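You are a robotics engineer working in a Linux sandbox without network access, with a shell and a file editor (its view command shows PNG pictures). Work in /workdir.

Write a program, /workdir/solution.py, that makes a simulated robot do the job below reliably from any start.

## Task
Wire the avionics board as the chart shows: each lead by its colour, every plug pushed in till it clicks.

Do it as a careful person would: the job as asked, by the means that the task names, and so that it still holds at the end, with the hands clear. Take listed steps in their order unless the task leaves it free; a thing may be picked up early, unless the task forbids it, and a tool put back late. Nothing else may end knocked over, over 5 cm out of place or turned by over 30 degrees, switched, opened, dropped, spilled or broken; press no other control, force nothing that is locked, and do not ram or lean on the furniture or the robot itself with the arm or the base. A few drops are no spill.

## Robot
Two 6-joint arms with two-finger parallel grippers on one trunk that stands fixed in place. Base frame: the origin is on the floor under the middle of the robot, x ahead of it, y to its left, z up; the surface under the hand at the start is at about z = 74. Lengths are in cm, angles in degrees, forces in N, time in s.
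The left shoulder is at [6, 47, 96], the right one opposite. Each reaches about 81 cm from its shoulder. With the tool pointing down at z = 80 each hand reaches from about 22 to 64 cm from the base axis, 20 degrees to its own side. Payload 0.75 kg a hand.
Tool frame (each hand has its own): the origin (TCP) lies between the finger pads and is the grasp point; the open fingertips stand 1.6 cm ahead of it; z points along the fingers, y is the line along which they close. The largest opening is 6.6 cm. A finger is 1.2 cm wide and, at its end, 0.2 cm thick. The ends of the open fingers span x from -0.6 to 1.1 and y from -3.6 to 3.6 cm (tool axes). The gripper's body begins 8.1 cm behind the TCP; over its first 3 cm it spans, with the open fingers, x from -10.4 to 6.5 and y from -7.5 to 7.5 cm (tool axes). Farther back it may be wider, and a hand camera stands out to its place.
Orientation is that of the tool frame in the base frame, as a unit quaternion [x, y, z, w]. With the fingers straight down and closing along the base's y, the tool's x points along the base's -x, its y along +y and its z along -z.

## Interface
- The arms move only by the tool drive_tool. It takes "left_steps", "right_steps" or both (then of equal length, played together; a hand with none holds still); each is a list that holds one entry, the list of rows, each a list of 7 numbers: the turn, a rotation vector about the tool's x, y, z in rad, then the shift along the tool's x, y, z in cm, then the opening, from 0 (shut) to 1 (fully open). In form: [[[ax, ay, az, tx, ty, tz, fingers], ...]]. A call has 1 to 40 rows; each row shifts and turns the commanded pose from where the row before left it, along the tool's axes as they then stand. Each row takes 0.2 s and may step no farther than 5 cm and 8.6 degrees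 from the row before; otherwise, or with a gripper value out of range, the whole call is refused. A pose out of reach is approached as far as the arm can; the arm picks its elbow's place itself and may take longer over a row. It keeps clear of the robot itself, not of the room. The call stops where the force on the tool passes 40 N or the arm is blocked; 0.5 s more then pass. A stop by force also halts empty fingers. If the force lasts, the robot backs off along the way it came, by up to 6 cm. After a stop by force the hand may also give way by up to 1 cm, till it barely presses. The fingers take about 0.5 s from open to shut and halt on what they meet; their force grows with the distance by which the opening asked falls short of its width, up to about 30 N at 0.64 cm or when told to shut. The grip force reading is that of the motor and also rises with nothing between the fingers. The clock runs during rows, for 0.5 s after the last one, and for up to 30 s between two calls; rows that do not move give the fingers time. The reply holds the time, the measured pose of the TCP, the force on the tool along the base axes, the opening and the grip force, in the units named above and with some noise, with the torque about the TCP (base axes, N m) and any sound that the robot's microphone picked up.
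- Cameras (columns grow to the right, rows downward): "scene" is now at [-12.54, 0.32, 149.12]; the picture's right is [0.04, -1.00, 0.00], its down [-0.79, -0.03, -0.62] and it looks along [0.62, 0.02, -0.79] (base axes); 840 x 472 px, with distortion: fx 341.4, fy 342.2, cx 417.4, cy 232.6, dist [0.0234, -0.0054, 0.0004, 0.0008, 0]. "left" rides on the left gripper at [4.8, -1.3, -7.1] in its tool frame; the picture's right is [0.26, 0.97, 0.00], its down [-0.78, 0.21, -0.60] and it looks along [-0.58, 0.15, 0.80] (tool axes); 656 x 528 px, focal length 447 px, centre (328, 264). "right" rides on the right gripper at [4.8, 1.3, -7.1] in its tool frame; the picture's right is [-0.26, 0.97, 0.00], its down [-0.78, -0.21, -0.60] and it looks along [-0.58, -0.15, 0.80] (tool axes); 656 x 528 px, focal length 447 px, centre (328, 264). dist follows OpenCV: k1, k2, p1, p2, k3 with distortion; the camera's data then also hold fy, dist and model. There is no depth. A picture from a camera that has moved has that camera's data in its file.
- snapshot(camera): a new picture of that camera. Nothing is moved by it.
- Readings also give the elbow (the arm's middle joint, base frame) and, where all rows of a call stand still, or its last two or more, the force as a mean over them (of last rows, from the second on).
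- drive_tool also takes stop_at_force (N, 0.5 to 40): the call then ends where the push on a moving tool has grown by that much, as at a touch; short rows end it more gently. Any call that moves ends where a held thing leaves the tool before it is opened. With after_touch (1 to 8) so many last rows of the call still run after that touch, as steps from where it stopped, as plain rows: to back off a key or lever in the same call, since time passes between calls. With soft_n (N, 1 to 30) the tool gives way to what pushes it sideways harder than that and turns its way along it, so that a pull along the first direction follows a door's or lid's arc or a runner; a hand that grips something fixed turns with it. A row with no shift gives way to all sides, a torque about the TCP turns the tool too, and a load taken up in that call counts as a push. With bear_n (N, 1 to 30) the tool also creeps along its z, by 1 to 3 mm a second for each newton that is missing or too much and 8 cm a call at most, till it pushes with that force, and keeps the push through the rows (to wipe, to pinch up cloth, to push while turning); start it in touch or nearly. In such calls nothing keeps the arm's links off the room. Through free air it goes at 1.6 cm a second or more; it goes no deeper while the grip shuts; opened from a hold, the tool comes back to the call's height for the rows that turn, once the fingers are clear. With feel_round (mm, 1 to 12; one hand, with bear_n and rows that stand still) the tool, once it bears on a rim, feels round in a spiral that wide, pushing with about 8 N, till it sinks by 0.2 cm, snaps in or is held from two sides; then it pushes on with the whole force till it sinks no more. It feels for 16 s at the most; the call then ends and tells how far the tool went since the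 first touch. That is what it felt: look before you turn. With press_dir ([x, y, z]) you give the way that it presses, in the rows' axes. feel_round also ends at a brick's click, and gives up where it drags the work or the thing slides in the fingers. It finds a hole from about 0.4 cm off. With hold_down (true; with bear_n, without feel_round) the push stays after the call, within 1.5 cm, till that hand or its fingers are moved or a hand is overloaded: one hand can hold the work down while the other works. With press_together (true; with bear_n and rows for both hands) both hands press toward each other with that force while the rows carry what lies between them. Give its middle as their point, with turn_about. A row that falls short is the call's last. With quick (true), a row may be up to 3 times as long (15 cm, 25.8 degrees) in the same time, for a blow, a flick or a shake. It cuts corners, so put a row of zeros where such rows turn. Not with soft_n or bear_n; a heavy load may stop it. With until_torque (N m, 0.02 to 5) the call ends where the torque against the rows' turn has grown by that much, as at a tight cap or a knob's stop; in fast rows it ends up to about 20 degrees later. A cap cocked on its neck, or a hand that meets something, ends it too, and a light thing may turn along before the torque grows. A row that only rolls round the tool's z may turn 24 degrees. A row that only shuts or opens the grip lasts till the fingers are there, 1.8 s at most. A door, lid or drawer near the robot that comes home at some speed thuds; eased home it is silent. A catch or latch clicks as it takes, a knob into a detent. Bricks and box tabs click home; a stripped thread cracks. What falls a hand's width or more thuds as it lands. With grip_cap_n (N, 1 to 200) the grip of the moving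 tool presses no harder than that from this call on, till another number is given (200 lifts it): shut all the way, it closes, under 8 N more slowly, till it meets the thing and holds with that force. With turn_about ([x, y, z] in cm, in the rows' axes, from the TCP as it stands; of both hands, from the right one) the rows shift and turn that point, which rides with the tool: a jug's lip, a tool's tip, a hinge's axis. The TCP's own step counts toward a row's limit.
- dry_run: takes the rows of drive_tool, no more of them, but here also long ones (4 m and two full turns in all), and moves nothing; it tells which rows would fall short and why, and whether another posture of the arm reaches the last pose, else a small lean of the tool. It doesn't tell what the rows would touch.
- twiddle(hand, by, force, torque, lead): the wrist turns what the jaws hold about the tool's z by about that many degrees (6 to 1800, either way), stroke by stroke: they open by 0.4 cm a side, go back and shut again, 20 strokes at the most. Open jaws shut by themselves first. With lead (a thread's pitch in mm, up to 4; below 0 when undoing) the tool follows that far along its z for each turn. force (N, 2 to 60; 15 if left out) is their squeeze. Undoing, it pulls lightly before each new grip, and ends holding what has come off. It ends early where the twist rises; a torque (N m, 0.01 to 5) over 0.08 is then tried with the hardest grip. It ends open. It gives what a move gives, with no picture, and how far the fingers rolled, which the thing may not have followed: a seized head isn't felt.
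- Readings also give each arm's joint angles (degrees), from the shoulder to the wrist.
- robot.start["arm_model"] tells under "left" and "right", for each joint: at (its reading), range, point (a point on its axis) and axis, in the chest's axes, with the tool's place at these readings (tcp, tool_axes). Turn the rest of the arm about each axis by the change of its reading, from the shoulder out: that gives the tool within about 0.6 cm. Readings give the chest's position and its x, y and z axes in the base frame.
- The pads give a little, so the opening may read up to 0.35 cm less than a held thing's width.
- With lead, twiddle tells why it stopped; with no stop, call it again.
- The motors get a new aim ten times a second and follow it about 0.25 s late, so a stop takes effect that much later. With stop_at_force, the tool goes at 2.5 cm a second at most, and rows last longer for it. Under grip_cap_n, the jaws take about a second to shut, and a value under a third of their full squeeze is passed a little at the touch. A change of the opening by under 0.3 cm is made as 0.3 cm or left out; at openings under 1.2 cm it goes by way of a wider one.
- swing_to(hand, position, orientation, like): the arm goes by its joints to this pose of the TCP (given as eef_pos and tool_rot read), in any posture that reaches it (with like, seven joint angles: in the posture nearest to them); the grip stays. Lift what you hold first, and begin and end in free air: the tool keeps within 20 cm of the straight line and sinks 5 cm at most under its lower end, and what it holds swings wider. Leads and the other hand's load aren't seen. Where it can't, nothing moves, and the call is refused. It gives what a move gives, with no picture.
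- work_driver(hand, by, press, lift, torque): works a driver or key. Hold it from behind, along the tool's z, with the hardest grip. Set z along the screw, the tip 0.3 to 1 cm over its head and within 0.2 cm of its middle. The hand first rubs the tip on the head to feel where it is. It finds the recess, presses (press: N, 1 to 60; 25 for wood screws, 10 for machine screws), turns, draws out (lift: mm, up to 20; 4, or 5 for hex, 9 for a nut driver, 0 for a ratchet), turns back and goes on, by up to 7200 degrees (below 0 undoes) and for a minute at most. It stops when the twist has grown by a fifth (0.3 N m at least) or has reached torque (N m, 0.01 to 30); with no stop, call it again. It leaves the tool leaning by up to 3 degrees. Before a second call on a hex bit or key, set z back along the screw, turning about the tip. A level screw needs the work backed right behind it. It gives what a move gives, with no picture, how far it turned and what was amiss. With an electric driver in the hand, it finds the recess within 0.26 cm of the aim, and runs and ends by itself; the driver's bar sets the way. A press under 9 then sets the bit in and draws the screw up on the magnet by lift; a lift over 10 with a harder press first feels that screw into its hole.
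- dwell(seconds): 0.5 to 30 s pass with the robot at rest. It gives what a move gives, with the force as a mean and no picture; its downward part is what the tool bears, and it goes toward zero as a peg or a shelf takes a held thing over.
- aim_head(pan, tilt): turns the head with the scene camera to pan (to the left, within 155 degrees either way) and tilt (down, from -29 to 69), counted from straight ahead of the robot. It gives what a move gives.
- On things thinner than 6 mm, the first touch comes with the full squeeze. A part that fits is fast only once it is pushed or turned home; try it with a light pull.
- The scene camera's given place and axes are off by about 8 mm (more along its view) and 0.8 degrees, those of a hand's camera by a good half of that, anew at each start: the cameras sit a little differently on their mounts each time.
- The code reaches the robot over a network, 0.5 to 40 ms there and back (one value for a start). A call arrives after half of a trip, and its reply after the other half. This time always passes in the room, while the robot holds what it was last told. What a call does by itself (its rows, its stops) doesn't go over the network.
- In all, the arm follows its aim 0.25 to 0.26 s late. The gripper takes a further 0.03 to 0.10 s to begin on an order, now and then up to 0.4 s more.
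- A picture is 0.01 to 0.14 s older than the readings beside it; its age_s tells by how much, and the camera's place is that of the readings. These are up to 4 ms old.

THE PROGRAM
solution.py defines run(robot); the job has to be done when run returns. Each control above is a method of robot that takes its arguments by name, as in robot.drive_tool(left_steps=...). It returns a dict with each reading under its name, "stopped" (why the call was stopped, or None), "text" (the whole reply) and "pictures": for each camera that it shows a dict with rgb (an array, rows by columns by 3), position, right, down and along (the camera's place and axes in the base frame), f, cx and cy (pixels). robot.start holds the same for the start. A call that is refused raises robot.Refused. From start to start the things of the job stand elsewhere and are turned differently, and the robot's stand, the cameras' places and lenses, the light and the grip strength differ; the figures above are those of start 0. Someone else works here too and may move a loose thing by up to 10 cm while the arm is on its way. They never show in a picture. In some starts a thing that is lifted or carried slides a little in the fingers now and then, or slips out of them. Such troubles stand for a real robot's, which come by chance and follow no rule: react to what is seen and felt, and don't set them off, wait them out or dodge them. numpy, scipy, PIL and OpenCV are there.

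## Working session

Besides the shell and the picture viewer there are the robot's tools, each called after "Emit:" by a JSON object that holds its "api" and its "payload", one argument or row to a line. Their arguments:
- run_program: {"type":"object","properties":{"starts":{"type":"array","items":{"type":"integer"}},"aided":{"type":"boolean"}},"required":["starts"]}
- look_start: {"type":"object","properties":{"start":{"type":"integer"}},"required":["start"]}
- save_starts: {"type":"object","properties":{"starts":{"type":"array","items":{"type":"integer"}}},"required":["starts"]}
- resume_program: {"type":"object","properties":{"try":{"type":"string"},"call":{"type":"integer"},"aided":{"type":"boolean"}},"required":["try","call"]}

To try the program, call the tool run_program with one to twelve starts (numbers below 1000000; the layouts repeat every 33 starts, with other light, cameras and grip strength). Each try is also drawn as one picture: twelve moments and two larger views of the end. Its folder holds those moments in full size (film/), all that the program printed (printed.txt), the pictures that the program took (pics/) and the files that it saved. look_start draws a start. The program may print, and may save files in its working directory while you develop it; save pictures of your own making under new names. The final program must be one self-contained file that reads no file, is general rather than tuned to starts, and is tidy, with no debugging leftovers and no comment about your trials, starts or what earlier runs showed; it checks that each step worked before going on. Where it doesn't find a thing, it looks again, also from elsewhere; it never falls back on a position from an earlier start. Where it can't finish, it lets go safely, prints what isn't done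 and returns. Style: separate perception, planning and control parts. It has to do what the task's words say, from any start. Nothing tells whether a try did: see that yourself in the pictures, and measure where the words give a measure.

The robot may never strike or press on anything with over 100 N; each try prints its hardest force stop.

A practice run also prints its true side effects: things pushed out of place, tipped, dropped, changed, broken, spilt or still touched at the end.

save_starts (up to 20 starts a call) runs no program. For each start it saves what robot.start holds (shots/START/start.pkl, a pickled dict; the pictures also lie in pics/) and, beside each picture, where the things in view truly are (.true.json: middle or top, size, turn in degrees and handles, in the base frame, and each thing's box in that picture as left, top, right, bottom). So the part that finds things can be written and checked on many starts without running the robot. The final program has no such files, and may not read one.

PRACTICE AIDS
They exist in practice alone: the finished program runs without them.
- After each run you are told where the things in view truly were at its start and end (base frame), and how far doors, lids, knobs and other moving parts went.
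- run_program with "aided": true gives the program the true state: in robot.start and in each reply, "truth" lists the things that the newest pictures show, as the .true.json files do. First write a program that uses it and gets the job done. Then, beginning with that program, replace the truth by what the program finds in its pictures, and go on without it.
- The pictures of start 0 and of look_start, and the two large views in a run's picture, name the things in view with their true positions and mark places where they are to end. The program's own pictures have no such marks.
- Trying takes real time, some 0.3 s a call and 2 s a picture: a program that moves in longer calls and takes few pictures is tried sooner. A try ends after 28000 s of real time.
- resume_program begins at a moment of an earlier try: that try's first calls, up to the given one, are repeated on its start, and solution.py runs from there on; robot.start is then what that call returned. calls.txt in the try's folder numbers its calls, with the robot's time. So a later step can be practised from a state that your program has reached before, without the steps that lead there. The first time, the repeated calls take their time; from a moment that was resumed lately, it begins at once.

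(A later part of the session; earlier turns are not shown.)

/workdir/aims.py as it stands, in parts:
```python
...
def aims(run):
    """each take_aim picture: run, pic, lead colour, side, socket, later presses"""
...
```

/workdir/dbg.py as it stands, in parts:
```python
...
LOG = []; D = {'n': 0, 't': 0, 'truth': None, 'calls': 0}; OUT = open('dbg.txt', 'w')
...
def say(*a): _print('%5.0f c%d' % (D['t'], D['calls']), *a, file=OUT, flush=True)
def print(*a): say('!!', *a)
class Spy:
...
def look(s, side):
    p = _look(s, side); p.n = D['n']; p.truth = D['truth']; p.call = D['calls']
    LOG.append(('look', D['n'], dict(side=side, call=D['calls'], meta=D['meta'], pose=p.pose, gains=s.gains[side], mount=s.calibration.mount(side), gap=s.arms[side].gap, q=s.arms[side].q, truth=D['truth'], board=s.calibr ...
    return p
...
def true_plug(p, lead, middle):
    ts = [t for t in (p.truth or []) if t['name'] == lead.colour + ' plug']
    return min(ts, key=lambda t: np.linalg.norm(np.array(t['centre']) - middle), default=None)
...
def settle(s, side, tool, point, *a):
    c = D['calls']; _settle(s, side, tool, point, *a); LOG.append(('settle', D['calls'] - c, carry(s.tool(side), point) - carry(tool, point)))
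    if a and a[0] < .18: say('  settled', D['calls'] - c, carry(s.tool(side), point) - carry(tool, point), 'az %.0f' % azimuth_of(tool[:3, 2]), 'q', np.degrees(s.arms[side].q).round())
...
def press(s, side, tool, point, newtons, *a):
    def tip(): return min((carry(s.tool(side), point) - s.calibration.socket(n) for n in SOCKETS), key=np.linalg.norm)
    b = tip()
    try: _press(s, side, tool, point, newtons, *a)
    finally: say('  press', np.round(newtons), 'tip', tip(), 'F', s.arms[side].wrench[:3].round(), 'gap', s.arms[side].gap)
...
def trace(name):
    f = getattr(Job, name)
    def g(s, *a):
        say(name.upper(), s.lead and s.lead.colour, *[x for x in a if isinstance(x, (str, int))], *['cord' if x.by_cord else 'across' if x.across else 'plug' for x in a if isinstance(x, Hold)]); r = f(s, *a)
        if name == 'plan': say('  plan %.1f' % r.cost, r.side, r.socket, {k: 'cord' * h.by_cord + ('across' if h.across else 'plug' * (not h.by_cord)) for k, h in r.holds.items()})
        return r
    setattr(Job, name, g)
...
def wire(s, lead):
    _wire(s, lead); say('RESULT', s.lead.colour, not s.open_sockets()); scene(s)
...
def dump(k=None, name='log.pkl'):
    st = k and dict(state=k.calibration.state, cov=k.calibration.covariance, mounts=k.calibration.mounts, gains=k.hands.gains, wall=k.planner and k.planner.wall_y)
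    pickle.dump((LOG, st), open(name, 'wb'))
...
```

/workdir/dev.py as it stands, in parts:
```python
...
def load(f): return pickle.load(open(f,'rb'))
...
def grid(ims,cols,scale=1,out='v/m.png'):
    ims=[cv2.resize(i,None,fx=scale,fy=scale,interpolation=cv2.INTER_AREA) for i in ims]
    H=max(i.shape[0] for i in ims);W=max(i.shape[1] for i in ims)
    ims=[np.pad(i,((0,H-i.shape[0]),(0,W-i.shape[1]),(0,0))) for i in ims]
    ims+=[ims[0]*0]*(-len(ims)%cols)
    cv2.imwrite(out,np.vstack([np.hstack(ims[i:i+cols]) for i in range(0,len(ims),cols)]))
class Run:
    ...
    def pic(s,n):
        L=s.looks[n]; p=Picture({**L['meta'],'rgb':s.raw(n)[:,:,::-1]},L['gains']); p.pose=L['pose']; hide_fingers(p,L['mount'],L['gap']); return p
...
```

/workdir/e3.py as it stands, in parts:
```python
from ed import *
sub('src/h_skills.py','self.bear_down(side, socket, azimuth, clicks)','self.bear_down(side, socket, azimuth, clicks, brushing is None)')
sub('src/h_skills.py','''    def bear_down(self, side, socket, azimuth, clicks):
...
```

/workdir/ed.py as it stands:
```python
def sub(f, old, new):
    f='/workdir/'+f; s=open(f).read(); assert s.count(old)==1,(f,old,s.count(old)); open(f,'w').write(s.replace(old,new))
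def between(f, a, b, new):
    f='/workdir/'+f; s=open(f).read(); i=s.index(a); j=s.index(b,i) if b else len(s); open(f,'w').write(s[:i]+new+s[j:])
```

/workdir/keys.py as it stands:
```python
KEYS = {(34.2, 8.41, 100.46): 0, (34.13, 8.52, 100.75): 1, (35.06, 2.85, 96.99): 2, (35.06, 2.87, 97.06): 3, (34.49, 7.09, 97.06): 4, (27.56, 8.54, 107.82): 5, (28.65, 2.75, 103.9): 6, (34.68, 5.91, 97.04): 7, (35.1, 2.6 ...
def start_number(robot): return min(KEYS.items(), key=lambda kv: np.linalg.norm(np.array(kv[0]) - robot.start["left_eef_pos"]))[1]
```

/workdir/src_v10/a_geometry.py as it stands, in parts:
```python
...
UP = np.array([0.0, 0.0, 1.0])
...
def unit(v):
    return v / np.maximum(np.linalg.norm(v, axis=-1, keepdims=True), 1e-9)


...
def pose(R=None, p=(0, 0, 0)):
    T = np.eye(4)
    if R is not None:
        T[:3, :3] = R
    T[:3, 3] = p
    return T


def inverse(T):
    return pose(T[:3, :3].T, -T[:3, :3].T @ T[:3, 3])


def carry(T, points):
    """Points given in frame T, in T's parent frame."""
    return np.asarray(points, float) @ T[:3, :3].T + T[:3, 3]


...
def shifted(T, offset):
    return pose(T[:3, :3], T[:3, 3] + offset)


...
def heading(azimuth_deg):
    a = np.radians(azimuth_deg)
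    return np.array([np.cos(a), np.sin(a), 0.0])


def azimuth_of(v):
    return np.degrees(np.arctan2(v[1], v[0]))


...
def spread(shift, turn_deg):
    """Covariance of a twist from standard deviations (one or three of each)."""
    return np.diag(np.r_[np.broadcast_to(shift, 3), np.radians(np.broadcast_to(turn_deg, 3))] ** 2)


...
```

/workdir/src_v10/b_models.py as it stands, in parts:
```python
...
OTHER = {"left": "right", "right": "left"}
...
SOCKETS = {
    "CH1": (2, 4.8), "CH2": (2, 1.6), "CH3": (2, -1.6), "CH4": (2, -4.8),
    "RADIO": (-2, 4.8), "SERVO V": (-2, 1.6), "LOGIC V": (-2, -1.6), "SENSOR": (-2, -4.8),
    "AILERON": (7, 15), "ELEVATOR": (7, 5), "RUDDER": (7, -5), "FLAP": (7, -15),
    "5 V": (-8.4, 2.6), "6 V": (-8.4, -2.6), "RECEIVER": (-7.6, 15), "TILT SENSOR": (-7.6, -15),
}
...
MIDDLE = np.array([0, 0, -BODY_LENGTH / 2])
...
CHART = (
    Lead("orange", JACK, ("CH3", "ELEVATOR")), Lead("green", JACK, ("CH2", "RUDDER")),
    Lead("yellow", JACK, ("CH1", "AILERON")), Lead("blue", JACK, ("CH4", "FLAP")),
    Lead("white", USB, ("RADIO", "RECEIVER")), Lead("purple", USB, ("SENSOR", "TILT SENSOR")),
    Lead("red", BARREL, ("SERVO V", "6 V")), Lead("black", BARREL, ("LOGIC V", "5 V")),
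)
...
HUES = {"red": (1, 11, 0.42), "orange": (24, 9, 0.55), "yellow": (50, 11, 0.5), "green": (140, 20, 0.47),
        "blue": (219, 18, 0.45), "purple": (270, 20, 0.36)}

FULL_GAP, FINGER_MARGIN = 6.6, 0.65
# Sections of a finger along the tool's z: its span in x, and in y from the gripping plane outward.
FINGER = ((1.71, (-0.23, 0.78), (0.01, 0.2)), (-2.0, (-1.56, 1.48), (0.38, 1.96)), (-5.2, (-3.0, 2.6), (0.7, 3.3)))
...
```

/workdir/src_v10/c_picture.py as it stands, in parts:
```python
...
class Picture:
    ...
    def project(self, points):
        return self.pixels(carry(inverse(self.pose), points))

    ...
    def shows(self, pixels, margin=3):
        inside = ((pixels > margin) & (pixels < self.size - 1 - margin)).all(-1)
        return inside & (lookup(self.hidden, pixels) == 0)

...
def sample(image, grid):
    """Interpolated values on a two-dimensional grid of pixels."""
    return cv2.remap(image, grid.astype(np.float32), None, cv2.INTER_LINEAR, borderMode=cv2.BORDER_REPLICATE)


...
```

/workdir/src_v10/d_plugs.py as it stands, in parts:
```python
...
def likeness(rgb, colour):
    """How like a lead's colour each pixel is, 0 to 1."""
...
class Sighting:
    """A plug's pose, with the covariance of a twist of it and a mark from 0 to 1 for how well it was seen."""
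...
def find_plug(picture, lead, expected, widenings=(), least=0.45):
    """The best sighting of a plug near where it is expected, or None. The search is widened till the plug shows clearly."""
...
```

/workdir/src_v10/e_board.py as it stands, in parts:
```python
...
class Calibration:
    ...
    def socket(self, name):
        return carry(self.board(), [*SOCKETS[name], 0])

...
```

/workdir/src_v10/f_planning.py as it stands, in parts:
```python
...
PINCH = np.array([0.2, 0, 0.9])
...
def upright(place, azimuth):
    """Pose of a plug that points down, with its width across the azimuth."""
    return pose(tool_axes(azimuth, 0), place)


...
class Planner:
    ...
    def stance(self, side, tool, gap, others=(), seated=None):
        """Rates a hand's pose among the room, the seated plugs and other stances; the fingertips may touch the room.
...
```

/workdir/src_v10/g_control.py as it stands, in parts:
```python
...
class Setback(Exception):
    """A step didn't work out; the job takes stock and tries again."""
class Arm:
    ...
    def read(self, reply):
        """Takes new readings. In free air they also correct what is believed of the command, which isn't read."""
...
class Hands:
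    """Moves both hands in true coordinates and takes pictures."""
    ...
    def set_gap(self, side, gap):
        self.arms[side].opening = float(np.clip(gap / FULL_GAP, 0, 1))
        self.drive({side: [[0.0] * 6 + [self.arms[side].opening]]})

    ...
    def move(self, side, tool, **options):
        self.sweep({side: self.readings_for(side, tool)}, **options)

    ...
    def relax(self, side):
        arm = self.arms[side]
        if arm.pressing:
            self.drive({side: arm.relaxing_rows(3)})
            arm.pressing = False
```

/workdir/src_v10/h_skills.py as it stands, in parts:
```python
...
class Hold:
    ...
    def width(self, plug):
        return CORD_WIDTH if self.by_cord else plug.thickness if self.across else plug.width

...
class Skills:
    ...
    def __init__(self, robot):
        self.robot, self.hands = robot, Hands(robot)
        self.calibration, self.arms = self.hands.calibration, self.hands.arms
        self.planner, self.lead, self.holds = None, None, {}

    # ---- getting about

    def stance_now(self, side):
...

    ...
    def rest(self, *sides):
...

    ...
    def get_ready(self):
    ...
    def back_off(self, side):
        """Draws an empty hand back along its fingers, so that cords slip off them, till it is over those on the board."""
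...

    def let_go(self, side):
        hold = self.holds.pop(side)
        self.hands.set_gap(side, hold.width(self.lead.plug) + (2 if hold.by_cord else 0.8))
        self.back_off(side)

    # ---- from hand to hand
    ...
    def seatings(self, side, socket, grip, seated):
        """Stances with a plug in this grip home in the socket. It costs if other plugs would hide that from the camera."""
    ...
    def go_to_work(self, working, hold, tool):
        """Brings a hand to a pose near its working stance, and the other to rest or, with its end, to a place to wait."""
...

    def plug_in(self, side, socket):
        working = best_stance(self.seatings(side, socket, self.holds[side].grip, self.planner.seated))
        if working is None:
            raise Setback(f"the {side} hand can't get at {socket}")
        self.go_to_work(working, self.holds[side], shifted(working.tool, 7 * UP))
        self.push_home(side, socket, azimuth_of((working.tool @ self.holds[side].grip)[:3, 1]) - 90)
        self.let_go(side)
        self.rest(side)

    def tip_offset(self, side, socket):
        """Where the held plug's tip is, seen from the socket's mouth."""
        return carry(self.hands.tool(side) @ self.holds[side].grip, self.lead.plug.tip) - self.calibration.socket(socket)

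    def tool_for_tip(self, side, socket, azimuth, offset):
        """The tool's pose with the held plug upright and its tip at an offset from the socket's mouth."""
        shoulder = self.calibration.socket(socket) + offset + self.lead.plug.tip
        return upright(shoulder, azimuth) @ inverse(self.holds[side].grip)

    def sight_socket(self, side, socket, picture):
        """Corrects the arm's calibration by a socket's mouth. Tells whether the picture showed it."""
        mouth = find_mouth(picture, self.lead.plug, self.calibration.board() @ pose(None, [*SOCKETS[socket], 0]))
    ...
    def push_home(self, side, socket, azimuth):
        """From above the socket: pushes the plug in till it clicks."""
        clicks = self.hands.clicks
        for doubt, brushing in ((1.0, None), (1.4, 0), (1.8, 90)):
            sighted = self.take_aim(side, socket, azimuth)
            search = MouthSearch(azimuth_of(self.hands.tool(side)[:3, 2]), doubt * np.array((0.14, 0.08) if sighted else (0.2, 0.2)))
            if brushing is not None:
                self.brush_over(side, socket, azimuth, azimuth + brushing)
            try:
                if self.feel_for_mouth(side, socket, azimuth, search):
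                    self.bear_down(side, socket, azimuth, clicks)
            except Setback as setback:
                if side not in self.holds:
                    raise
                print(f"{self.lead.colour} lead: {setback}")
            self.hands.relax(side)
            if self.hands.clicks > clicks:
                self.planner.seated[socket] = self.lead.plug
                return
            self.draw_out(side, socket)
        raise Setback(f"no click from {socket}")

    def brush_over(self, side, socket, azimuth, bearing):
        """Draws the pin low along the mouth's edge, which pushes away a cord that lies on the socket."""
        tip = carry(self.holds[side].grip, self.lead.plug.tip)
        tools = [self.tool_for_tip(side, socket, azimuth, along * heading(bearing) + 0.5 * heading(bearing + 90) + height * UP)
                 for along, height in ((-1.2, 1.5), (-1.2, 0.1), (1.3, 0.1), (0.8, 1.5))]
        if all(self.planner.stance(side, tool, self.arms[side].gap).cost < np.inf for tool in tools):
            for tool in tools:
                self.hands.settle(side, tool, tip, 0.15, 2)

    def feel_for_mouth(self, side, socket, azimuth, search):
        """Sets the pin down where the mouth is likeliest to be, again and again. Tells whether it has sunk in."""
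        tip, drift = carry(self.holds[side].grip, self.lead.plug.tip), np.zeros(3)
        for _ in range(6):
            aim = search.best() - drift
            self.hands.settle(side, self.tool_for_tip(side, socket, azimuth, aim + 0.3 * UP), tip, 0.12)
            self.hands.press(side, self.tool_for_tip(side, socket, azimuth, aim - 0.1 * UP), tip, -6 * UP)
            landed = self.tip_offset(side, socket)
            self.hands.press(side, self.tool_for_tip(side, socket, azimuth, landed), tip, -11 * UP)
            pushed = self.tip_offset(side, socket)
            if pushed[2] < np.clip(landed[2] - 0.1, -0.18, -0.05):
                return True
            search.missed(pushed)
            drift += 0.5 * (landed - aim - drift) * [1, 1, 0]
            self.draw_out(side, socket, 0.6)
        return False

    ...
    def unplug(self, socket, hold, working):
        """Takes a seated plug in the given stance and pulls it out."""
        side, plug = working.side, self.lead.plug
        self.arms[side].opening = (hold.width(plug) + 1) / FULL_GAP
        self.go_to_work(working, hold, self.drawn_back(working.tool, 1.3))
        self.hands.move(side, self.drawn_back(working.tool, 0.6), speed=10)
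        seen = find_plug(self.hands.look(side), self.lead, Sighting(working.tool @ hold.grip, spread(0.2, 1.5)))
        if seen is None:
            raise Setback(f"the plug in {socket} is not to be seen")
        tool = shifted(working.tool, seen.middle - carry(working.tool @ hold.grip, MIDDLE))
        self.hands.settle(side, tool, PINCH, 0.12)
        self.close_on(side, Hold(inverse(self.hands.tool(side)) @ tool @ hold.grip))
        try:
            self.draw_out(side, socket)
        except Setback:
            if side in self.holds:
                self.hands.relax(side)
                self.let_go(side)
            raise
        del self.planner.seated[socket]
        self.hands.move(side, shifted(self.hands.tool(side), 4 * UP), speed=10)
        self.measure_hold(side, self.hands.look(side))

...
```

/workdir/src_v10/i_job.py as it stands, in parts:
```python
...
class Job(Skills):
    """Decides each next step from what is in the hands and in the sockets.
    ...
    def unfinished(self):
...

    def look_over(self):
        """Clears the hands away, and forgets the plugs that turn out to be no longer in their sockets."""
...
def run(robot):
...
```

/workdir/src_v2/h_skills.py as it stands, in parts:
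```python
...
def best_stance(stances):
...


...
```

```bash
cd /workdir && sed -n 140,263p src/d_plugs.py; cat src/f_planning.py
```

```text
    filled = likeness(lookup(picture.rgb, core), lead.colour).mean() if len(core) > 3 else 0.0
    mark = np.r_[support, cord_evidence(picture, lead, T)] @ [0.5, 0.22, 0.08, 0.2] * ramp(filled, 0.2, 0.7)
    return Sighting(T, covariance, float(mark))


def turned_about_middle(T, rotvec):
    return T @ pose(None, MIDDLE) @ pose(rotation(rotvec)) @ pose(None, -MIDDLE)


def likely_poses(T, covariance):
    """Poses in the camera's frame that cover the looks which a plug may have, T first."""
    def steps(variance, step, most):
        count = min(most, int(2.2 * np.sqrt(variance) / step + 0.5))
        return step * np.array(sorted(range(-count, count + 1), key=abs))

    middle = carry(T, MIDDLE)
    sight = T[:3, :3].T @ unit(middle)
    level, crosswise, turning = unit(sight * [1, 1, 0]), unit(np.cross(sight, UP)), covariance[3:, 3:]
    return [shifted(nudged(turned_about_middle(T, level * turn + crosswise * lean), np.r_[0, 0, 0, UP * roll]), middle * np.expm1(far))
            for far in steps(sight @ covariance[:3, :3] @ sight / (middle @ middle), 0.12, 1)
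            for turn in steps(level @ turning @ level, 0.17, 8)
            for lean in steps(crosswise @ turning @ crosswise, 0.45, 3)
            for roll in steps(turning[2, 2], 0.5, 3)]


def find_plug(picture, lead, expected, widenings=(), least=0.45):
    """The best sighting of a plug near where it is expected, or None. The search is widened till the plug shows clearly."""
    prior, best = inverse(picture.pose) @ expected.pose, (least, None)
    for stage, widening in enumerate((0, *widenings)):
        covariance = expected.covariance + widening
        radius = 0.5 + 3 * np.sqrt(np.diag(covariance)[:3].max())
        free = np.r_[1, 1, 1, 1, 1, not lead.plug.round]
        starts = search_plug(picture, lead, likely_poses(prior, covariance * np.outer(free, free)), radius)
        for start in starts if stage else [*starts, prior]:
            seen = fit_plug(picture, lead, prior, covariance, start)
            miss = twist_between(prior, seen.pose)
            best = max(best, (seen.mark - 0.008 * miss @ np.linalg.solve(covariance, miss) - 0.05 * stage, seen), key=first)
        if best[0] > 0.82:
            break
    return best[1] and Sighting(picture.pose @ best[1].pose, best[1].covariance, best[1].mark)


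def lying_pose(middle, direction, on_edge):
    """Pose of a plug that lies level, flat or on its narrow side."""
    direction = unit(direction * [1, 1, 0])
    return pose(frame_along(direction, UP if on_edge else np.cross(direction, UP)), middle) @ pose(None, -MIDDLE)


def lies_on_edge(plug, T):
    return not plug.round and abs(T[2, 1]) > 0.7


def resting_place(picture, pixel, height, board):
    """Where a point is that shows at a pixel and lies at a height over a module, the plate or the table."""
    for depth in (0, PLATE_DEPTH, SOCKET_HEIGHT):
        place = picture.on_level(pixel, board[2, 3] - depth + height)
        if floor_depth(board, place) <= depth:
            return place


def on_mat_or_board(picture, place, board):
    around = place + ring(3, -0.5)
    pixels = picture.project(around)
    fitting = is_mat(lookup(picture.rgb, pixels)) | [floor_depth(board, point) < SOCKET_HEIGHT for point in around]
    return 2 * np.sum(fitting & picture.shows(pixels)) > picture.shows(pixels).sum()


def lying_plugs(picture, lead, board):
    """All sightings of a lead's plugs that lie about, best first."""
    plug, to_camera = lead.plug, inverse(picture.pose)
    centre = picture.on_level(picture.centre, board[2, 3] - PLATE_DEPTH)
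    guesses = [to_camera @ lying_pose(centre, heading(a), on_edge) for on_edge in {False, not plug.round} for a in range(0, 360, 10)]
    fits, found = [], []
    for T in search_plug(picture, lead, guesses, 60, 8):
        rough = picture.pose @ T
        on_edge = lies_on_edge(plug, rough)
        middle = resting_place(picture, picture.pixels(carry(T, MIDDLE)), (plug.width if on_edge else plug.thickness) / 2, board)
        T = to_camera @ lying_pose(middle, rough[:3, 2], on_edge)
        seen = fit_plug(picture, lead, T, lying_doubt(on_edge, 0.4, 1, 10, 4), T)
        fits.append(Sighting(picture.pose @ seen.pose, seen.covariance, seen.mark - 0.04 * on_edge))
    for seen in sorted(fits, key=lambda sighting: -sighting.mark):
        if seen.mark > 0.68 and all(np.linalg.norm(seen.middle - other.middle) > 3 for other in found):
            found.append(seen)
    return [seen for seen in found if on_mat_or_board(picture, seen.middle, board)]


def lying_doubt(on_edge, height, place, turn_deg, lean_deg):
    if on_edge:
        return spread((place, height, place), (lean_deg, turn_deg, lean_deg))
    return spread((height, place, place), (turn_deg, lean_deg, lean_deg))


def clutter(picture, lead, sighting, shift=0.0, margin=FINGER_MARGIN):
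    """The area that another lead covers where fingers come down a margin off a lying plug's sides, shift nearer its pin."""
    along = unit(sighting.pose[:3, 2] * [1, 1, 0])
    offsets = np.arange(0.35, margin + 0.46, 0.1) + lead.plug.width / 2
    points = [sighting.middle - 0.4 * UP + a * along + b * np.cross(along, UP)
              for a in shift + np.arange(-0.6, 0.61, 0.1) for b in np.r_[offsets, -offsets]]
    pixels = picture.project(points)
    colours, shown = lookup(picture.rgb, pixels), picture.shows(pixels)
    return max(0.01 * np.sum((likeness(colours, other.colour) > 0.5) & shown) for other in CHART if other is not lead)


def clear_grip(picture, lead, sighting):
    """The shift, the margin and the rise that keep the fingers off other leads: one whose cord is spun rolls away."""
    if clutter(picture, lead, sighting) < 0.1:
        return 0.0, FINGER_MARGIN, 0.0
    options = product((0.0, 0.35, -0.6), (FINGER_MARGIN, 0.35), (0.25,))
    return min(options, key=lambda option: clutter(picture, lead, sighting, *option[:2]))


def follow_cord(picture, lead, sighting):
    """How far a lying lead shows unbroken from this plug on, and the lead that lies over it there, if any."""
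    own = ((likeness(picture.rgb, lead.colour) > 0.3) & (picture.hidden == 0)).astype(np.uint8)
    middle = picture.project(sighting.middle)
    cv2.line(own, *(tuple(map(int, pixel)) for pixel in (middle, picture.project(carry(sighting.pose, CORD_END)))), 1, 3)
    labels = cv2.connectedComponents(own)[1]
    pixels = np.argwhere(labels == lookup(labels, middle))[:, ::-1]
    distances = np.linalg.norm(picture.on_level(pixels, sighting.middle[2]) - sighting.middle, axis=1)
    around = pixels[distances.argmax()] + np.array(list(product(range(-5, 6), repeat=2)))
    if distances.max() > CORD_LENGTH + 2 or not picture.shows(around).all():
        return CORD_LENGTH, None
    shares = [(np.mean(likeness(lookup(picture.rgb, around), other.colour) > 0.4), other) for other in CHART if other is not lead]
    return distances.max(), max([(0.12, None)] + shares, key=first)[1]

# =============================================================================
# Planning: where the hands may be, and how they get there
# =============================================================================

PINCH = np.array([0.2, 0, 0.9])
TIPWARD = np.array([0, 0, 0.15])
PLUG_GRIP = np.array([0, 0, -1.5])
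CORD_GRIP = CORD_END - [0, 0, 2.5]
SLANT, CORD_SLANT = 50, 75
TIP_BALLS, FINGER_BALLS = 12, 32
CORD_ARCH = 1.5


def grip_pose(point, slant, across=False):
    """A plug's pose in the tool's frame, pinched at a point, with its pin slanting from the fingers towards the camera."""
    axes = rotation([0, np.radians(slant), 0]) @ rotation([0, 0, np.pi / 2 * across])
    return pose(axes, PINCH) @ pose(None, -point)


def upright(place, azimuth):
    """Pose of a plug that points down, with its width across the azimuth."""
    return pose(tool_axes(azimuth, 0), place)


def hanging_from(cord_end, direction, length):
    """Where the middle of a plug comes to rest on a length of cord that leaves its hold in a direction."""
    bend = angle_between(direction, -UP) / 180
    aside = unit(direction * [1, 1, 0]) * 4.1 * bend ** 2
    return cord_end + aside - UP * (length - 4.2 * bend ** 2 + MIDDLE[2] - CORD_END[2])


@dataclass
class Stance:
    """A hand's true pose with the arm's joint angles, the balls that it fills, and how awkward it is."""
    side: str
    tool: np.ndarray
    q: np.ndarray
    balls: np.ndarray
    cost: float


def cheapest(options, key=first):
    """The option of the least cost, or None if none is possible."""
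    best = min(options, key=key, default=None)
    return None if best is None or key(best) == np.inf else best


def best_stance(stances):
    return cheapest(stances, lambda stance: stance.cost)


def gap_between(balls, others):
    if not len(balls) or not len(others):
        return np.inf
    apart = np.linalg.norm(balls[:, None, :3] - others[None, :, :3], axis=2)
    return (apart - balls[:, 3:] - others[:, 3]).min()


def hand_gap(balls, others):
    """Clearance between two hands. Finger and finger are granted more, since they have to meet at a plug."""
    return min(gap_between(balls[:FINGER_BALLS], others[:FINGER_BALLS]) + 1.3,
               gap_between(balls[FINGER_BALLS:], others), gap_between(balls[:FINGER_BALLS], others[FINGER_BALLS:]))


def crowding(gap, least, plenty):
    """Cost of a clearance: none from plenty on, and endless under the least."""
    lack = max(0.0, (plenty - gap) / (plenty - least))
    return np.inf if lack > 1 else 10 * lack ** 2 + 20 * lack ** 10


class MouthSearch:
    """Where a socket's mouth may lie beside the aim, along the camera's line of sight and across it."""
    CATCH, HEIGHT_PER_DEPTH = 0.13, -0.6

    def __init__(self, azimuth, doubt):
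        self.axes = np.array([heading(azimuth), heading(azimuth + 90)])
        self.places = np.array(list(product(np.linspace(-0.6, 0.6, 25), repeat=2)))
        self.odds, self.touched = (1 + np.sum((self.places / doubt) ** 2, 1) / 5) ** -3.5, False

    def caught(self, places):
        """The chance that a pin set down at each of these places slips into a mouth at each place."""
        return np.exp(-(np.linalg.norm(places[..., None, :] - self.places, axis=-1) / self.CATCH) ** 3)

    def best(self):
        return self.places[np.argmax(self.caught(self.places) @ self.odds)] @ self.axes

    def missed(self, offset):
        """Takes in where the pin came to stand. A top that is higher than it looked is also nearer to the camera."""
        self.odds *= 1 - 0.85 * self.caught(self.axes @ offset)
        if not self.touched:
            self.odds *= 0.2 + np.exp(-((offset[2] - self.HEIGHT_PER_DEPTH * self.places[:, 0]) / 0.1) ** 2)
        self.touched = True


class Planner:
    """Knows what stands in the room, and rates poses and ways of the hands.

    Up to whim is added to each cost at random, so that a step that has failed is next tried in another way.
    """
    STAND = ((-20, 0, 70), (40, 70, 15))

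    def __init__(self, calibration, wall_y):
        self.calibration, self.chains, self.wall_y = calibration, calibration.chains, wall_y
        self.seated = {}
        self.whim, self.dice = 0.0, np.random.default_rng(0)
        depth = SOCKET_HEIGHT / 2
        modules = [((*middle, -depth), (*size, depth)) for middle, size, _ in MODULES]
        others = [((0, 0, -SOCKET_HEIGHT), (*PLATE_HALF, SOCKET_HEIGHT - PLATE_DEPTH)),
                  ((10.3, 0, 0), (1.2, PLATE_HALF[1], 4.2)), ((29, 0, 0), (10, 24, 30)), ((0, 0, -SOCKET_HEIGHT - 50), (200, 200, 50))]
        self.boxes = np.array(modules + others)

    @property
    def table_z(self):
        return self.calibration.board()[2, 3] - SOCKET_HEIGHT

    def free_sockets(self):
        return [name for name in SOCKETS if name not in self.seated]

    def plug_balls(self, seated):
        """The plugs in these sockets with the first bit of their cords."""
        return np.array([(*self.calibration.socket(name) + height * UP, radius) for name, plug in seated.items()
                         for height, radius in ((0.9, plug.width / 2), (2.0, plug.width / 2), (3.1, 0.35), (4.0, 0.1))]).reshape(-1, 4)

    def room_gap(self, balls):
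        """Least clearance between the balls and what is fixed in the room."""
        def to_boxes(points, boxes):
            beyond = np.abs(points[:, None] - boxes[:, 0]) - boxes[:, 1]
            return (np.linalg.norm(np.maximum(beyond, 0), axis=2) + np.minimum(beyond.max(2), 0)).min(1)

        on_board = to_boxes(carry(inverse(self.calibration.board()), balls[:, :3]), self.boxes)
        nearest = np.minimum.reduce([on_board, to_boxes(balls[:, :3], np.array([self.STAND])), balls[:, 1] - self.wall_y - 1.5])
        return (nearest - balls[:, 3]).min()

    def balls(self, side, tool, q, gap):
        local = gripper_balls(side, gap)
        points = self.chains[side].links(q)[1]
        forearm = [(*points[4] + share * (points[2] - points[4]), 3.5) for share in (0.17, 0.34, 0.5, 0.75, 1)]
        return np.vstack([np.column_stack([carry(tool, local[:, :3]), local[:, 3]]), forearm])

    @staticmethod
    def strain(q):
        """Cost of a posture that nears a joint's stop, the straight elbow or the straight wrist."""
        _, shoulder, elbow, twist, bend, roll = np.degrees(q)
        return (crowding(shoulder, -28, -10) + crowding(-shoulder, -65, -56) + crowding(elbow, 30, 52)
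                + crowding(-elbow, -165, -145) + crowding(-abs(twist), -160, -110) + crowding(bend, 12, 28)
                + crowding(-bend, -120, -108) + crowding(-abs(roll), -167, -145))

    def stance(self, side, tool, gap, others=(), seated=None):
        """Rates a hand's pose among the room, the seated plugs and other stances; the fingertips may touch the room.

        A hand that points back to its own side costs more, for it winds the cord round its fingers on the way there.
        """
        q = self.chains[side].posture(tool)
        cost = np.inf if q is None else self.strain(q)
        if cost == np.inf:
            return Stance(side, tool, q, np.zeros((0, 4)), cost)
        balls = self.balls(side, tool, q, gap)
        cost += crowding(self.room_gap(balls[TIP_BALLS:]), 0.1, 1.5)
        cost += crowding(gap_between(balls, self.plug_balls(self.seated if seated is None else seated)), -0.4, 1.2)
        cost += max((crowding(hand_gap(balls, other.balls), 1.5, 5) for other in others), default=0)
        cost += 25 * ramp(tool[1, 2] * OUTWARD[side], 0.45, 0.75)
        return Stance(side, tool, q, balls, cost + self.whim * self.dice.random())

    def route(self, starts, goals, gaps, tether, detours):
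        """Legs that take the hands from their readings to the goals' with room to spare, or None.

        A leg is a goal for each hand that moves and the height of its arch. tether(tools) tells by how much
        the lead in hand would be overstretched. The detours are readings to go by if no direct way is free.
        """
        plugs = np.vstack([self.plug_balls(self.seated) + [0, 0, rise, 0] for rise in (0, CORD_ARCH)])

        def room(postures):
            tools = {side: self.calibration.tool(side, postures[side]) for side in SIDES}
            balls = {side: self.balls(side, tools[side], postures[side], gaps[side]) for side in SIDES}
            fixed = min(min(self.room_gap(balls[side]), gap_between(balls[side], plugs)) for side in goals)
            return np.array([fixed, gap_between(*balls.values()), -tether(tools)])

        def shortfall(postures, legs, bearable):
            postures, worst = dict(postures), 0.0
            for ends, lift in legs:
                shares = np.linspace(0, 1, 16)[1:]
                paths = {side: self.chains[side].between(postures[side], ends[side], shares, lift) for side in ends}
                for k in range(len(shares)):
                    postures.update({side: path[k] for side, path in paths.items()})
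                    worst = max(worst, (wanted - room(postures)).max())
                    if worst >= bearable:
                        return worst
            return worst

        def direct(postures, ends, bearable):
            orders = [[ends]] + [[{side: ends[side]} for side in order] for order in permutations(ends) if len(ends) > 1]
            best = (bearable, None)
            for lift, order in product((0, 4, 8, 14), orders):
                legs = [(part, lift) for part in order]
                best = min(best, (shortfall(postures, legs, best[0]), legs), key=first)
                if best[0] <= 0:
                    break
            return best

        wanted = np.minimum.reduce([[2.5, 3.0, 0.0], room(starts), room({**starts, **goals})]) - 0.3
        best = direct(starts, goals, 1.2)
        for via in detours:
            if best[0] < 0.5:
                break
            there = direct(starts, via, best[0])
            onward = direct({**starts, **via}, goals, best[0]) if there[1] else there
            if onward[1]:
                best = (max(there[0], onward[0]), there[1] + onward[1])
        return best[1]
```

```bash
cd /workdir && cat > t79.py <<'E'
exec(open('aims.py').read())
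from multiprocessing import Pool
def one(run):
    out=[]
    A=[a for a in aims(run[:3]) if a['run']==run]
    R=Run(run)
    for a in A:
        f=[r for m,col,e,r in R.finds if m==a['pic'] and r]
        if not f: continue
        p=R.pic(a['pic']); L=R.looks[a['pic']]
        out.append({**a,'plug':f[-1][0],'mouth':carry(L['board'],[*SOCKETS[a['socket']],0])})
    return out
if __name__=='__main__':
    runs=[d[5:] for r in ('018','019','025','032','033') for d in sorted(glob.glob(f'runs/{r}_start*')) if os.path.exists(d+'/log.pkl')]
    with Pool(4) as P: out=sum(P.map(one,runs),[])
    pickle.dump(out,open('aims2.pkl','wb')); print(len(out))
E
nproc; time python t79.py
```

```text
2
866
real	0m23.307s
user	0m38.581s
sys	0m4.317s
```

```bash
cd /workdir && cat > t80.py <<'E'
exec(open('aims.py').read())
from multiprocessing import Pool
ALL=load('aims2.pkl')
def one(run):
    R=Run(run); out=[]
    for a in ALL:
        if a['run']!=run: continue
        p=R.pic(a['pic']); S=a['plug'][:3,3]; side=unit(np.cross(S-p.pose[:3,3],UP))
        X,Z=np.meshgrid(np.arange(-2.5,2.5,.025),np.arange(2,-3.5,-.025))
        px=p.project(S+X[...,None]*side+Z[...,None]*UP)
        out.append({**a,'crop':sample(p.rgb,px).clip(0,255).astype('u1'),'hidden':~p.shows(px),'eye':p.pose[:3,3]})
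    return out
if __name__=='__main__':
    with Pool(2) as P: out=sum(P.map(one,sorted({a['run'] for a in ALL})),[])
    pickle.dump(out,open('aims3.pkl','wb')); print(len(out))
E
python t80.py && cat > t81.py <<'E'
exec(open('dev.py').read())
A=load('aims3.pkl'); LEADS={l.colour:l for l in CHART}
X,Z=np.meshgrid(np.arange(-2.5,2.5,.025),np.arange(2,-3.5,-.025))
for a in A:
    rgb=a['crop'].astype('f4'); h=a['plug'][2,3]-a['mouth'][2]; w=LEADS[a['colour']].plug.width/2
    zone=(abs(X)<w+.1)&(Z<-.15)&(Z>-h-.1); best=(0,None,0)
    for c in HUES:
        m=(likeness(rgb,c)>.5)&~a['hidden']
        if c==a['colour']: m&=~((abs(X)<w+.12)&(Z>-.3))
        d=cv2.distanceTransform(m.astype('u1'),cv2.DIST_L2,5)*.025
        ridge=(d>=cv2.dilate(d,np.ones((5,5)))-.012)&(d>.12)&(d<.25)
        s=(ridge&zone).sum()
        best=max(best,(s,c,np.median(d[ridge&zone]) if s else 0),key=first)
    a['score']=best; a['h']=h
S=sorted(A,key=lambda a:-a['score'][0]); print(sum(a['score'][0]>0 for a in A),len(A))
ims=[]
for a in S[:48]:
    im=a['crop'][:,:,::-1].copy()
    cv2.putText(im,f"{a['run'][:3]}_{a['run'][9:]} {a['socket']} {a['pic']}",(2,12),0,.42,(0,255,255),1)
    cv2.putText(im,f"{a['score'][0]} {a['score'][1]} r{a['score'][2]:.2f} h{a['h']:.1f}",(2,26),0,.42,(0,255,255),1); ims.append(im)
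grid(ims[:40],8)
E
python t81.py
```

```text
866
138 866
```

View /workdir/v/m.png

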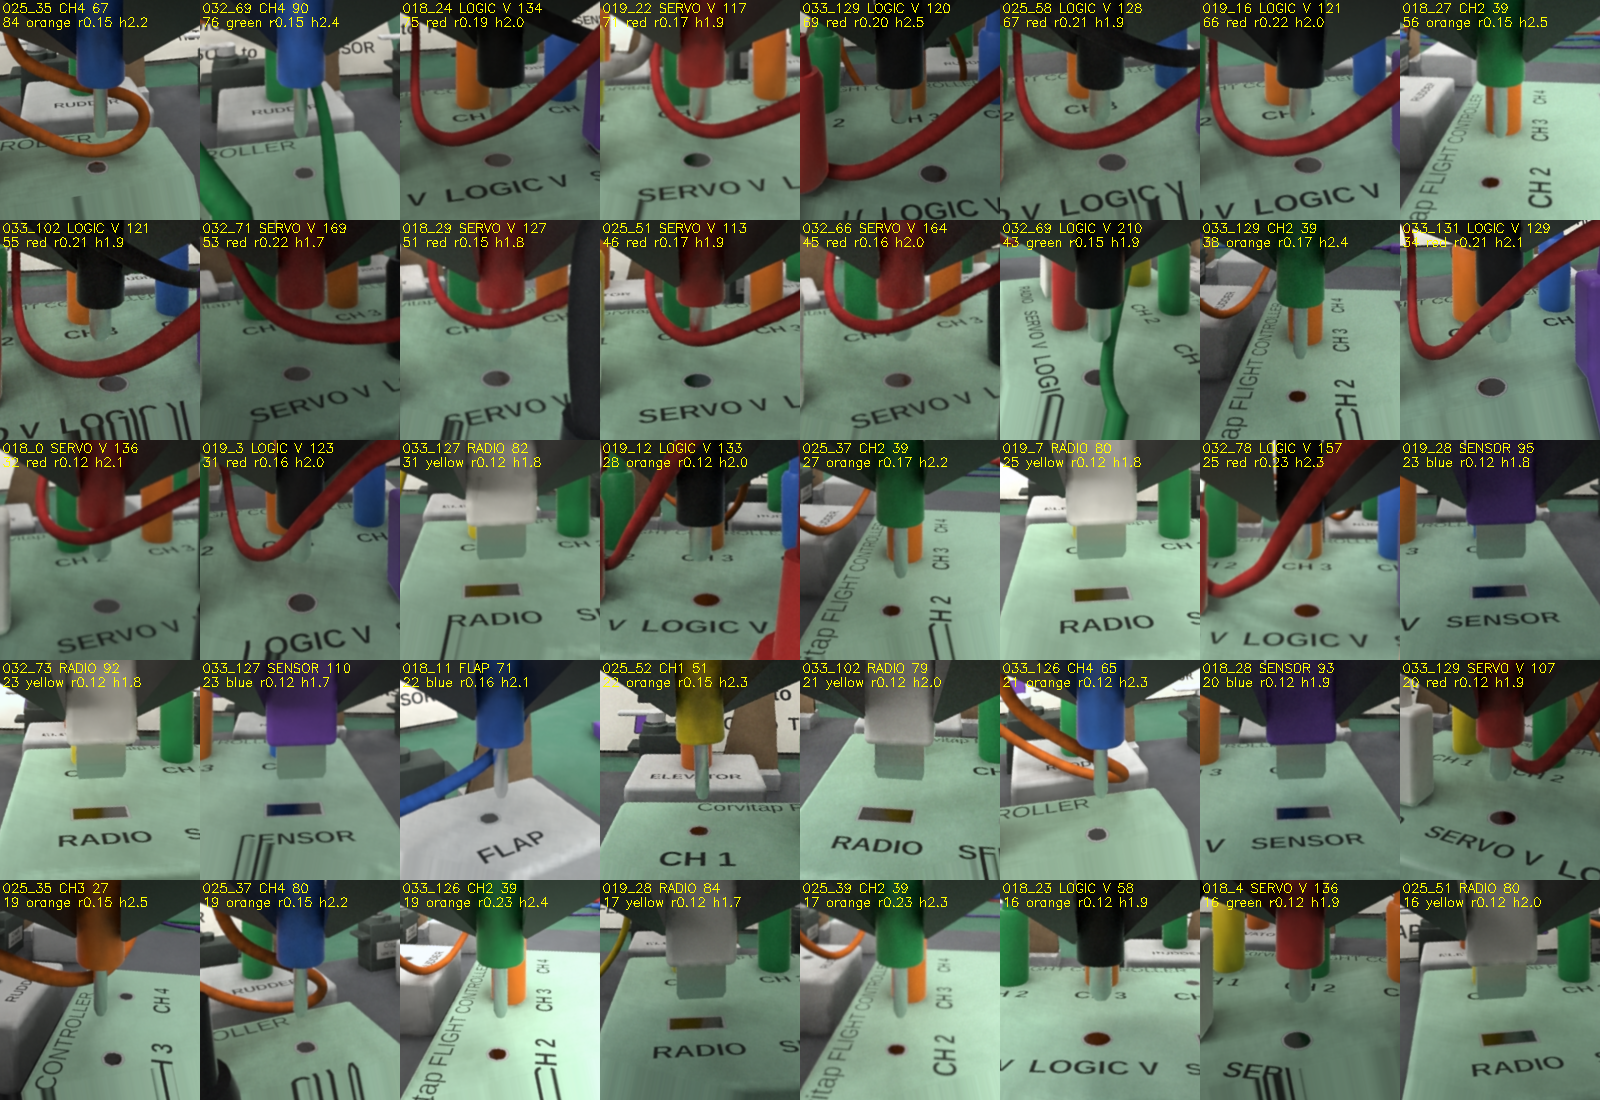

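```bash
cd /workdir && cat ed.py; grep -n "def spread" -A8 src/a_geometry.py; cat src/0_head.py; sed -n 60,100p dbg.py | cut -c1-200 | head -12; cat build.sh; cat sh.sh; grep -c "BRUSH" runs/0[23]*/dbg.txt | grep -v ":0"
```

```text
def sub(f, old, new):
    f='/workdir/'+f; s=open(f).read(); assert s.count(old)==1,(f,old,s.count(old)); open(f,'w').write(s.replace(old,new))
def between(f, a, b, new):
    f='/workdir/'+f; s=open(f).read(); i=s.index(a); j=s.index(b,i) if b else len(s); open(f,'w').write(s[:i]+new+s[j:])
86:def spread(shift, turn_deg):
87-    """Covariance of a twist from standard deviations (one or three of each)."""
88-    return np.diag(np.r_[np.broadcast_to(shift, 3), np.radians(np.broadcast_to(turn_deg, 3))] ** 2)
89-
90-
91-class Chain:
92-    """The six moving joints of an arm."""
93-
94-    def __init__(self, model, chest):
"""Wires the avionics board with two arms.

One hand lifts a lead by a plug, the other takes the end that then hangs free, and both plugs are pushed
home from above. The hand cameras calibrate the arms on the board's sockets and measure every plug.
"""
from dataclasses import dataclass, replace
from itertools import permutations, product

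import cv2
import numpy as np
from scipy.spatial.transform import Rotation
_mouth = find_mouth
def find_mouth(p, plug, E):
    m = _mouth(p, plug, E); LOG.append(('mouth', p.n, E, m))
    if m is None: say('  pic', p.n, 'NO mouth')
    return m
_close = Skills.close_on
def close_on(s, side, hold):
    try: _close(s, side, hold)
    finally: say('  closed', side, s.arms[side].gap, 'grip', carry(hold.grip, CORD_GRIP if hold.by_cord else PLUG_GRIP), 'slant %.0f' % angle_between(hold.grip[:3, 2], UP), 'az %.0f' % azimuth_of(s.ha
Skills.close_on = close_on
_measure = Skills.measure_hold
def measure_hold(s, side, p, *a):
#!/bin/bash
# build.sh [extra files]: concatenates the sources into solution.py
cd /workdir; cat src/[0a-y]_*.py "$@" > solution.py; python -m py_compile solution.py
#!/bin/bash
# sh.sh RUN START t0 t1 : log lines between two sim times
awk -v a=$3 -v b=$4 '$1>=a&&$1<=b' runs/$1_start$2/dbg.txt | grep -v '>> stops so far' | sed 's/  */ /g; s/ | stops so far.*//; s/\[ /[/g; s/ \]/]/g' | cut -c1-${5:-150}
```

```bash
cd /workdir && python - <<'E'
from ed import *
f='src/h_skills.py'
sub(f,"""        self.planner, self.lead, self.holds = None, None, {}
""","""        self.planner, self.lead, self.holds = None, None, {}
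        self.reseatings = dict.fromkeys(SOCKETS, 0)
""")
sub(f,"""    def let_go(self, side):
        hold = self.holds.pop(side)
        self.hands.set_gap(side, hold.width(self.lead.plug) + (2 if hold.by_cord else 0.8))
        self.back_off(side)
""","""    def open_fingers(self, side):
        hold = self.holds.pop(side)
        self.hands.set_gap(side, hold.width(self.lead.plug) + (2 if hold.by_cord else 0.8))

    def let_go(self, side):
        self.open_fingers(side)
        self.back_off(side)
""")
between(f,"    def plug_in(self, side, socket):","    def tip_offset(",'''    def plug_in(self, side, socket):
        """Pushes the held plug home and lets go. One that then stands proud has trapped a cord, and is taken out again."""
        hold = self.holds[side]
        working = best_stance(self.seatings(side, socket, hold.grip, self.planner.seated))
        if working is None:
            raise Setback(f"the {side} hand can't get at {socket}")
        self.go_to_work(working, hold, shifted(working.tool, 7 * UP))
        azimuth = azimuth_of((working.tool @ hold.grip)[:3, 1]) - 90
        self.push_home(side, socket, azimuth)
        self.open_fingers(side)
        home = upright(self.calibration.socket(socket), azimuth)
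        rise = seated_rise(self.hands.look(side), self.lead, home)
        if rise > MOST_RISE and self.reseatings[socket] < 2:
            print(f"{self.lead.colour} lead: the plug stands {rise:.2f} cm proud of {socket}")
            self.reseatings[socket] += 1
            return self.pull_out(side, socket, hold, shifted(home, rise * UP) @ inverse(hold.grip))
        self.back_off(side)
        self.rest(side)

''')
sub(f,"""        for doubt, brushing in ((1.0, None), (1.4, 0), (1.8, 90)):
""","""        for doubt, brushing in zip((1.0, 1.4, 1.8), (None, 0, 90, 45, 135)[self.reseatings[socket]:]):
""")
between(f,"    def brush_over(","    def feel_for_mouth(",'''    def brush_over(self, side, socket, azimuth, bearing):
        """Comes down beside the socket and draws the pin low along the mouth's edge, which pushes a cord out of the way."""
        tip, other = carry(self.holds[side].grip, self.lead.plug.tip), self.stance_now(OTHER[side])
        for run_up, top, way in product((2.4, 1.8, 1.2), (7, 4), (bearing, bearing + 180)):
            tools = [self.tool_for_tip(side, socket, azimuth, along * heading(way) + aside * heading(way + 90) + height * UP)
                     for along, aside, height in ((0, 0, top), (-run_up, 0.5, top), (-run_up, 0.5, 0.4), (-0.9, 0.5, 0.15),
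                                                  (1.3, 0.5, 0.15), (0.5, 0.3, 0.4))]
            if all(self.planner.stance(side, tool, self.arms[side].gap, [other]).cost < np.inf for tool in tools):
                for tool in tools:
                    self.hands.move(side, tool, speed=10)
                    self.hands.settle(side, tool, tip, 0.25, 1)
                return

''')
sub(f,"""        tool = shifted(working.tool, seen.middle - carry(working.tool @ hold.grip, MIDDLE))
        self.hands.settle(side, tool, PINCH, 0.12)
""",'''        self.pull_out(side, socket, hold, shifted(working.tool, seen.middle - carry(working.tool @ hold.grip, MIDDLE)))

    def pull_out(self, side, socket, hold, tool):
        """Shuts the fingers on a seated plug at this tool pose and pulls it out. One that sticks is pushed back."""
        self.hands.settle(side, tool, PINCH, 0.12)
''')
sub(f,"""            if side in self.holds:
                self.hands.relax(side)
                self.let_go(side)
            raise
""","""            if side in self.holds:
                self.hands.press(side, self.hands.tool(side), carry(hold.grip, self.lead.plug.tip), -20 * UP)
                self.hands.relax(side)
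                self.let_go(side)
            raise
""")
f='src/d_plugs.py'
sub(f,"def lying_pose(middle",'''def seated_rise(picture, lead, home):
    """How far a plug in a socket stands over its home pose; 0 if the picture doesn't show it clearly."""
    seen = find_plug(picture, lead, Sighting(home, spread((0.06, 0.06, 0.2), 1.5)), least=0.5)
    return (seen.middle - carry(home, MIDDLE))[2] if seen else 0.0


def lying_pose(middle''')
sub('src/b_models.py',"FULL_GAP, FINGER_MARGIN = 6.6, 0.65\n","MOST_RISE = 0.13\n\nFULL_GAP, FINGER_MARGIN = 6.6, 0.65\n")
E
cat >> dbg.py <<'E'
_rise = seated_rise
def seated_rise(p, lead, home):
    r = _rise(p, lead, home); LOG.append(('rise', p.n, lead.colour, home, r))
    t = true_plug(p, lead, home[:3, 3] + UP)
    say('  RISE pic', p.n, lead.colour, '%.3f' % r, 'true', t and t['centre']); return r
for name in ('brush_over', 'pull_out'): trace(name)
E
cat > pinch.py <<'E'
def run(robot):
    k = Job(Spy(robot)); t0 = time.time(); LEADS = {l.colour: l for l in CHART}
    try:
        k.get_ready(); say('board', k.calibration.state[:4], 'wall', k.planner.wall_y)
        for c in ('yellow', 'orange'):
            if LEADS[c] in k.unfinished(): k.wire(LEADS[c])
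        k.look_over()
        say('UNFINISHED', [l.colour for l in k.unfinished()])
    except Exception: say(traceback.format_exc())
    finally: dump(k); say('real', time.time() - t0)
E
sed -n 1,200p fake.py | cut -c1-200; grep -n "def observe" -A45 src/e_board.py
```

```text
# kinematic stand-in for the robot: catches plain programming and planning errors before a real run
exec(open('dev.py').read())
N=int(sys.argv[2]); d=load(f'shots/{N}/start.pkl')
class Fake:
    start=d
    class Refused(Exception): pass
    def __init__(s): s.r={k:v for k,v in d.items() if k!='pictures'}; s.r['stopped']=None; s.r['text']=''; s.ch={h:Chain(d['arm_model'][h],pose(None,[0,0,96])) for h in SIDES}; s.M={h:inverse(read_too
    def snapshot(s,camera):
        p=dict(d['pictures'][camera])
        if camera in SIDES: T=read_tool(s.r,camera)@s.M[camera]; p.update(right=T[:3,0],down=T[:3,1],along=T[:3,2],position=T[:3,3])
        return {'pictures':{camera:p}}
    def aim_head(s,**k): return s.r
    def dwell(s,**k): return s.r
    def drive_tool(s,**k):
        for h in SIDES:
            if h+'_steps' in k:
                T=read_tool(s.r,h); q=np.radians(s.r[h+'_joint angles']); m=s.ch[h].moving; assert len(k[h+'_steps'][0])<=40
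                for w in k[h+'_steps'][0]: T=nudged(T,np.r_[w[3:6],w[:3]]); q[m]=s.ch[h].solve(T,q[m])
                s.r[h+'_eef_pos']=T[:3,3]; s.r[h+'_tool_rot']=Rotation.from_matrix(T[:3,:3]).as_quat(); s.r[h+'_joint angles']=np.degrees(q); s.r[h+'_finger_gap']=w[6]*6.6 or GAP[h]
        s.r['t']+=.5+.2*len(k.get('left_steps',k.get('right_steps'))[0]); s.r['heard']='snap'
        return dict(s.r)
Arm.LAG_BACK=Arm.LAG_FORTH=np.zeros(6)
Calibration.observe=lambda *a:9
find_mouth=lambda *a:np.zeros(2)
fit_fingers=lambda p,m,g:(m,spread(.01,.01))
colour_gains=lambda *a:np.ones(3)
find_plug=lambda p,l,e,*a:Sighting(e.pose,spread(.1,2),1)
if len(sys.argv)>3: CHART=tuple(next(l for l in CHART if l.colour==c) for c in sys.argv[3].split(','))
TAG=sys.argv[4] if len(sys.argv)>4 else ''
exec(open('keys.py').read()); start_number=lambda r:N; clutter=lambda *a:0
lying_plugs=lambda p,l,z:[Sighting(pose(frame_along([-1,0,0],[0,-1,0]),(27,32 if l.colour in 'orange yellow white black' else -40,74.6)),spread(.1,2),1)]
exec(open('dbg.py').read().replace("'dbg.txt'","'fake/%d%s.txt'"%(N,TAG)).replace("pickle.dump((LOG, st), open(name, 'wb'))","pass")); GAP={}
_c=Skills.close_on
def c_(s,side,hold): GAP[side]=hold.width(s.lead.plug)-.15; _c(s,side,hold)
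Skills.close_on=c_
exec(open(sys.argv[1]).read()); t=time.time(); run(Fake()); print('cpu',time.time()-t)
205:    def observe(self, side, q, picture, names, spots, least):
206-        """Corrects the estimate by the spots in a picture that are named sockets, if there are enough. Gives their number."""
207-        local, keep = self.blocks(side)[3], np.ones(len(self.state))
208-        keep[local] = self.nearness(side, q)
209-        self.state, self.covariance = self.state * keep, self.covariance * np.outer(keep, keep)
210-        self.covariance[local, local] += (1 - keep[local][0] ** 2) * self.LOCAL_DOUBT
211-        self.last_look[side] = q
212-        holes = np.array([[*SOCKETS[name], 0] for name in names]).reshape(-1, 3)
213-
214-        def predict(state):
215-            seen = carry(inverse(self.camera(side, q, state)) @ self.board(state), holes)
216-            return picture.pixels(seen), seen[:, 2]
217-
218-        def linearise(state):
219-            pixels, depths = predict(state)
220-            slopes = np.zeros((*pixels.shape, len(state)))
221-            for k in np.r_[self.BOARD, self.blocks(side)[0].start:local.stop]:
222-                slopes[..., k] = (predict(state + 1e-4 * (np.arange(len(state)) == k))[0] - pixels) / 1e-4
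223-            return pixels, slopes, depths
224-
225-        state, covariance, paired = self.state, self.covariance, []
226-        for _ in range(3):
227-            pixels, slopes, depths = linearise(state)
228-            near = np.flatnonzero((depths > 4) & (abs(pixels - picture.centre) < picture.size / 2 + 60).all(1))
229-            if len(near) < least or len(spots) < least:
230-                return 0
231-            doubt = np.sqrt(np.median(np.einsum("pdk,kl,pdl->p", slopes[near], covariance, slopes[near])))
232-            tolerance = np.clip(0.3 * doubt + 3, 4, 12)
233-            paired, partners = match_pattern(pixels[near], spots, 3 * doubt + 5 if len(holes) > 1 else np.inf, tolerance)
234-            if len(paired) < least:
235-                return 0
236-            H = slopes[near[paired]].reshape(-1, len(state))
237-            misses = (spots[partners] - pixels[near[paired]]).ravel() + H @ (state - self.state)
238-            gain = self.covariance @ H.T @ np.linalg.inv(H @ self.covariance @ H.T + 1.2 ** 2 * np.eye(len(H)))
239-            state, covariance = self.state + gain @ misses, self.covariance - gain @ H @ self.covariance
240-        self.state, self.covariance = state, (covariance + covariance.T) / 2
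241-        picture.pose = self.camera(side, q)
242-        return len(paired)
```

```bash
cd /workdir && cat > second.py <<'E'
_rise2 = seated_rise
def seated_rise(p, lead, home):
    D['home'] = (lead, home); return _rise2(p, lead, home)
_move = Hands.move
def move(s, side, tool, **o):
    _move(s, side, tool, **o)
    if D.get('home'):
        lead, home = D.pop('home')
        if o.get('speed') == 10:
            p = s.look(side); r = _rise(p, lead, home); LOG.append(('rise2', p.n, lead.colour, home, r)); say('  RISE2 pic', p.n, '%.3f' % r)
Hands.move = move
E
python fake.py pinch.py 11 && grep -c . fake/11.txt && grep "Traceback\|UNFIN\|RISE\|!!" fake/11.txt; ./build.sh dbg.py second.py pinch.py
```

```text
50
   70 c66 Traceback (most recent call last):
   70 c66 !! cpu 8.753109216690063
```

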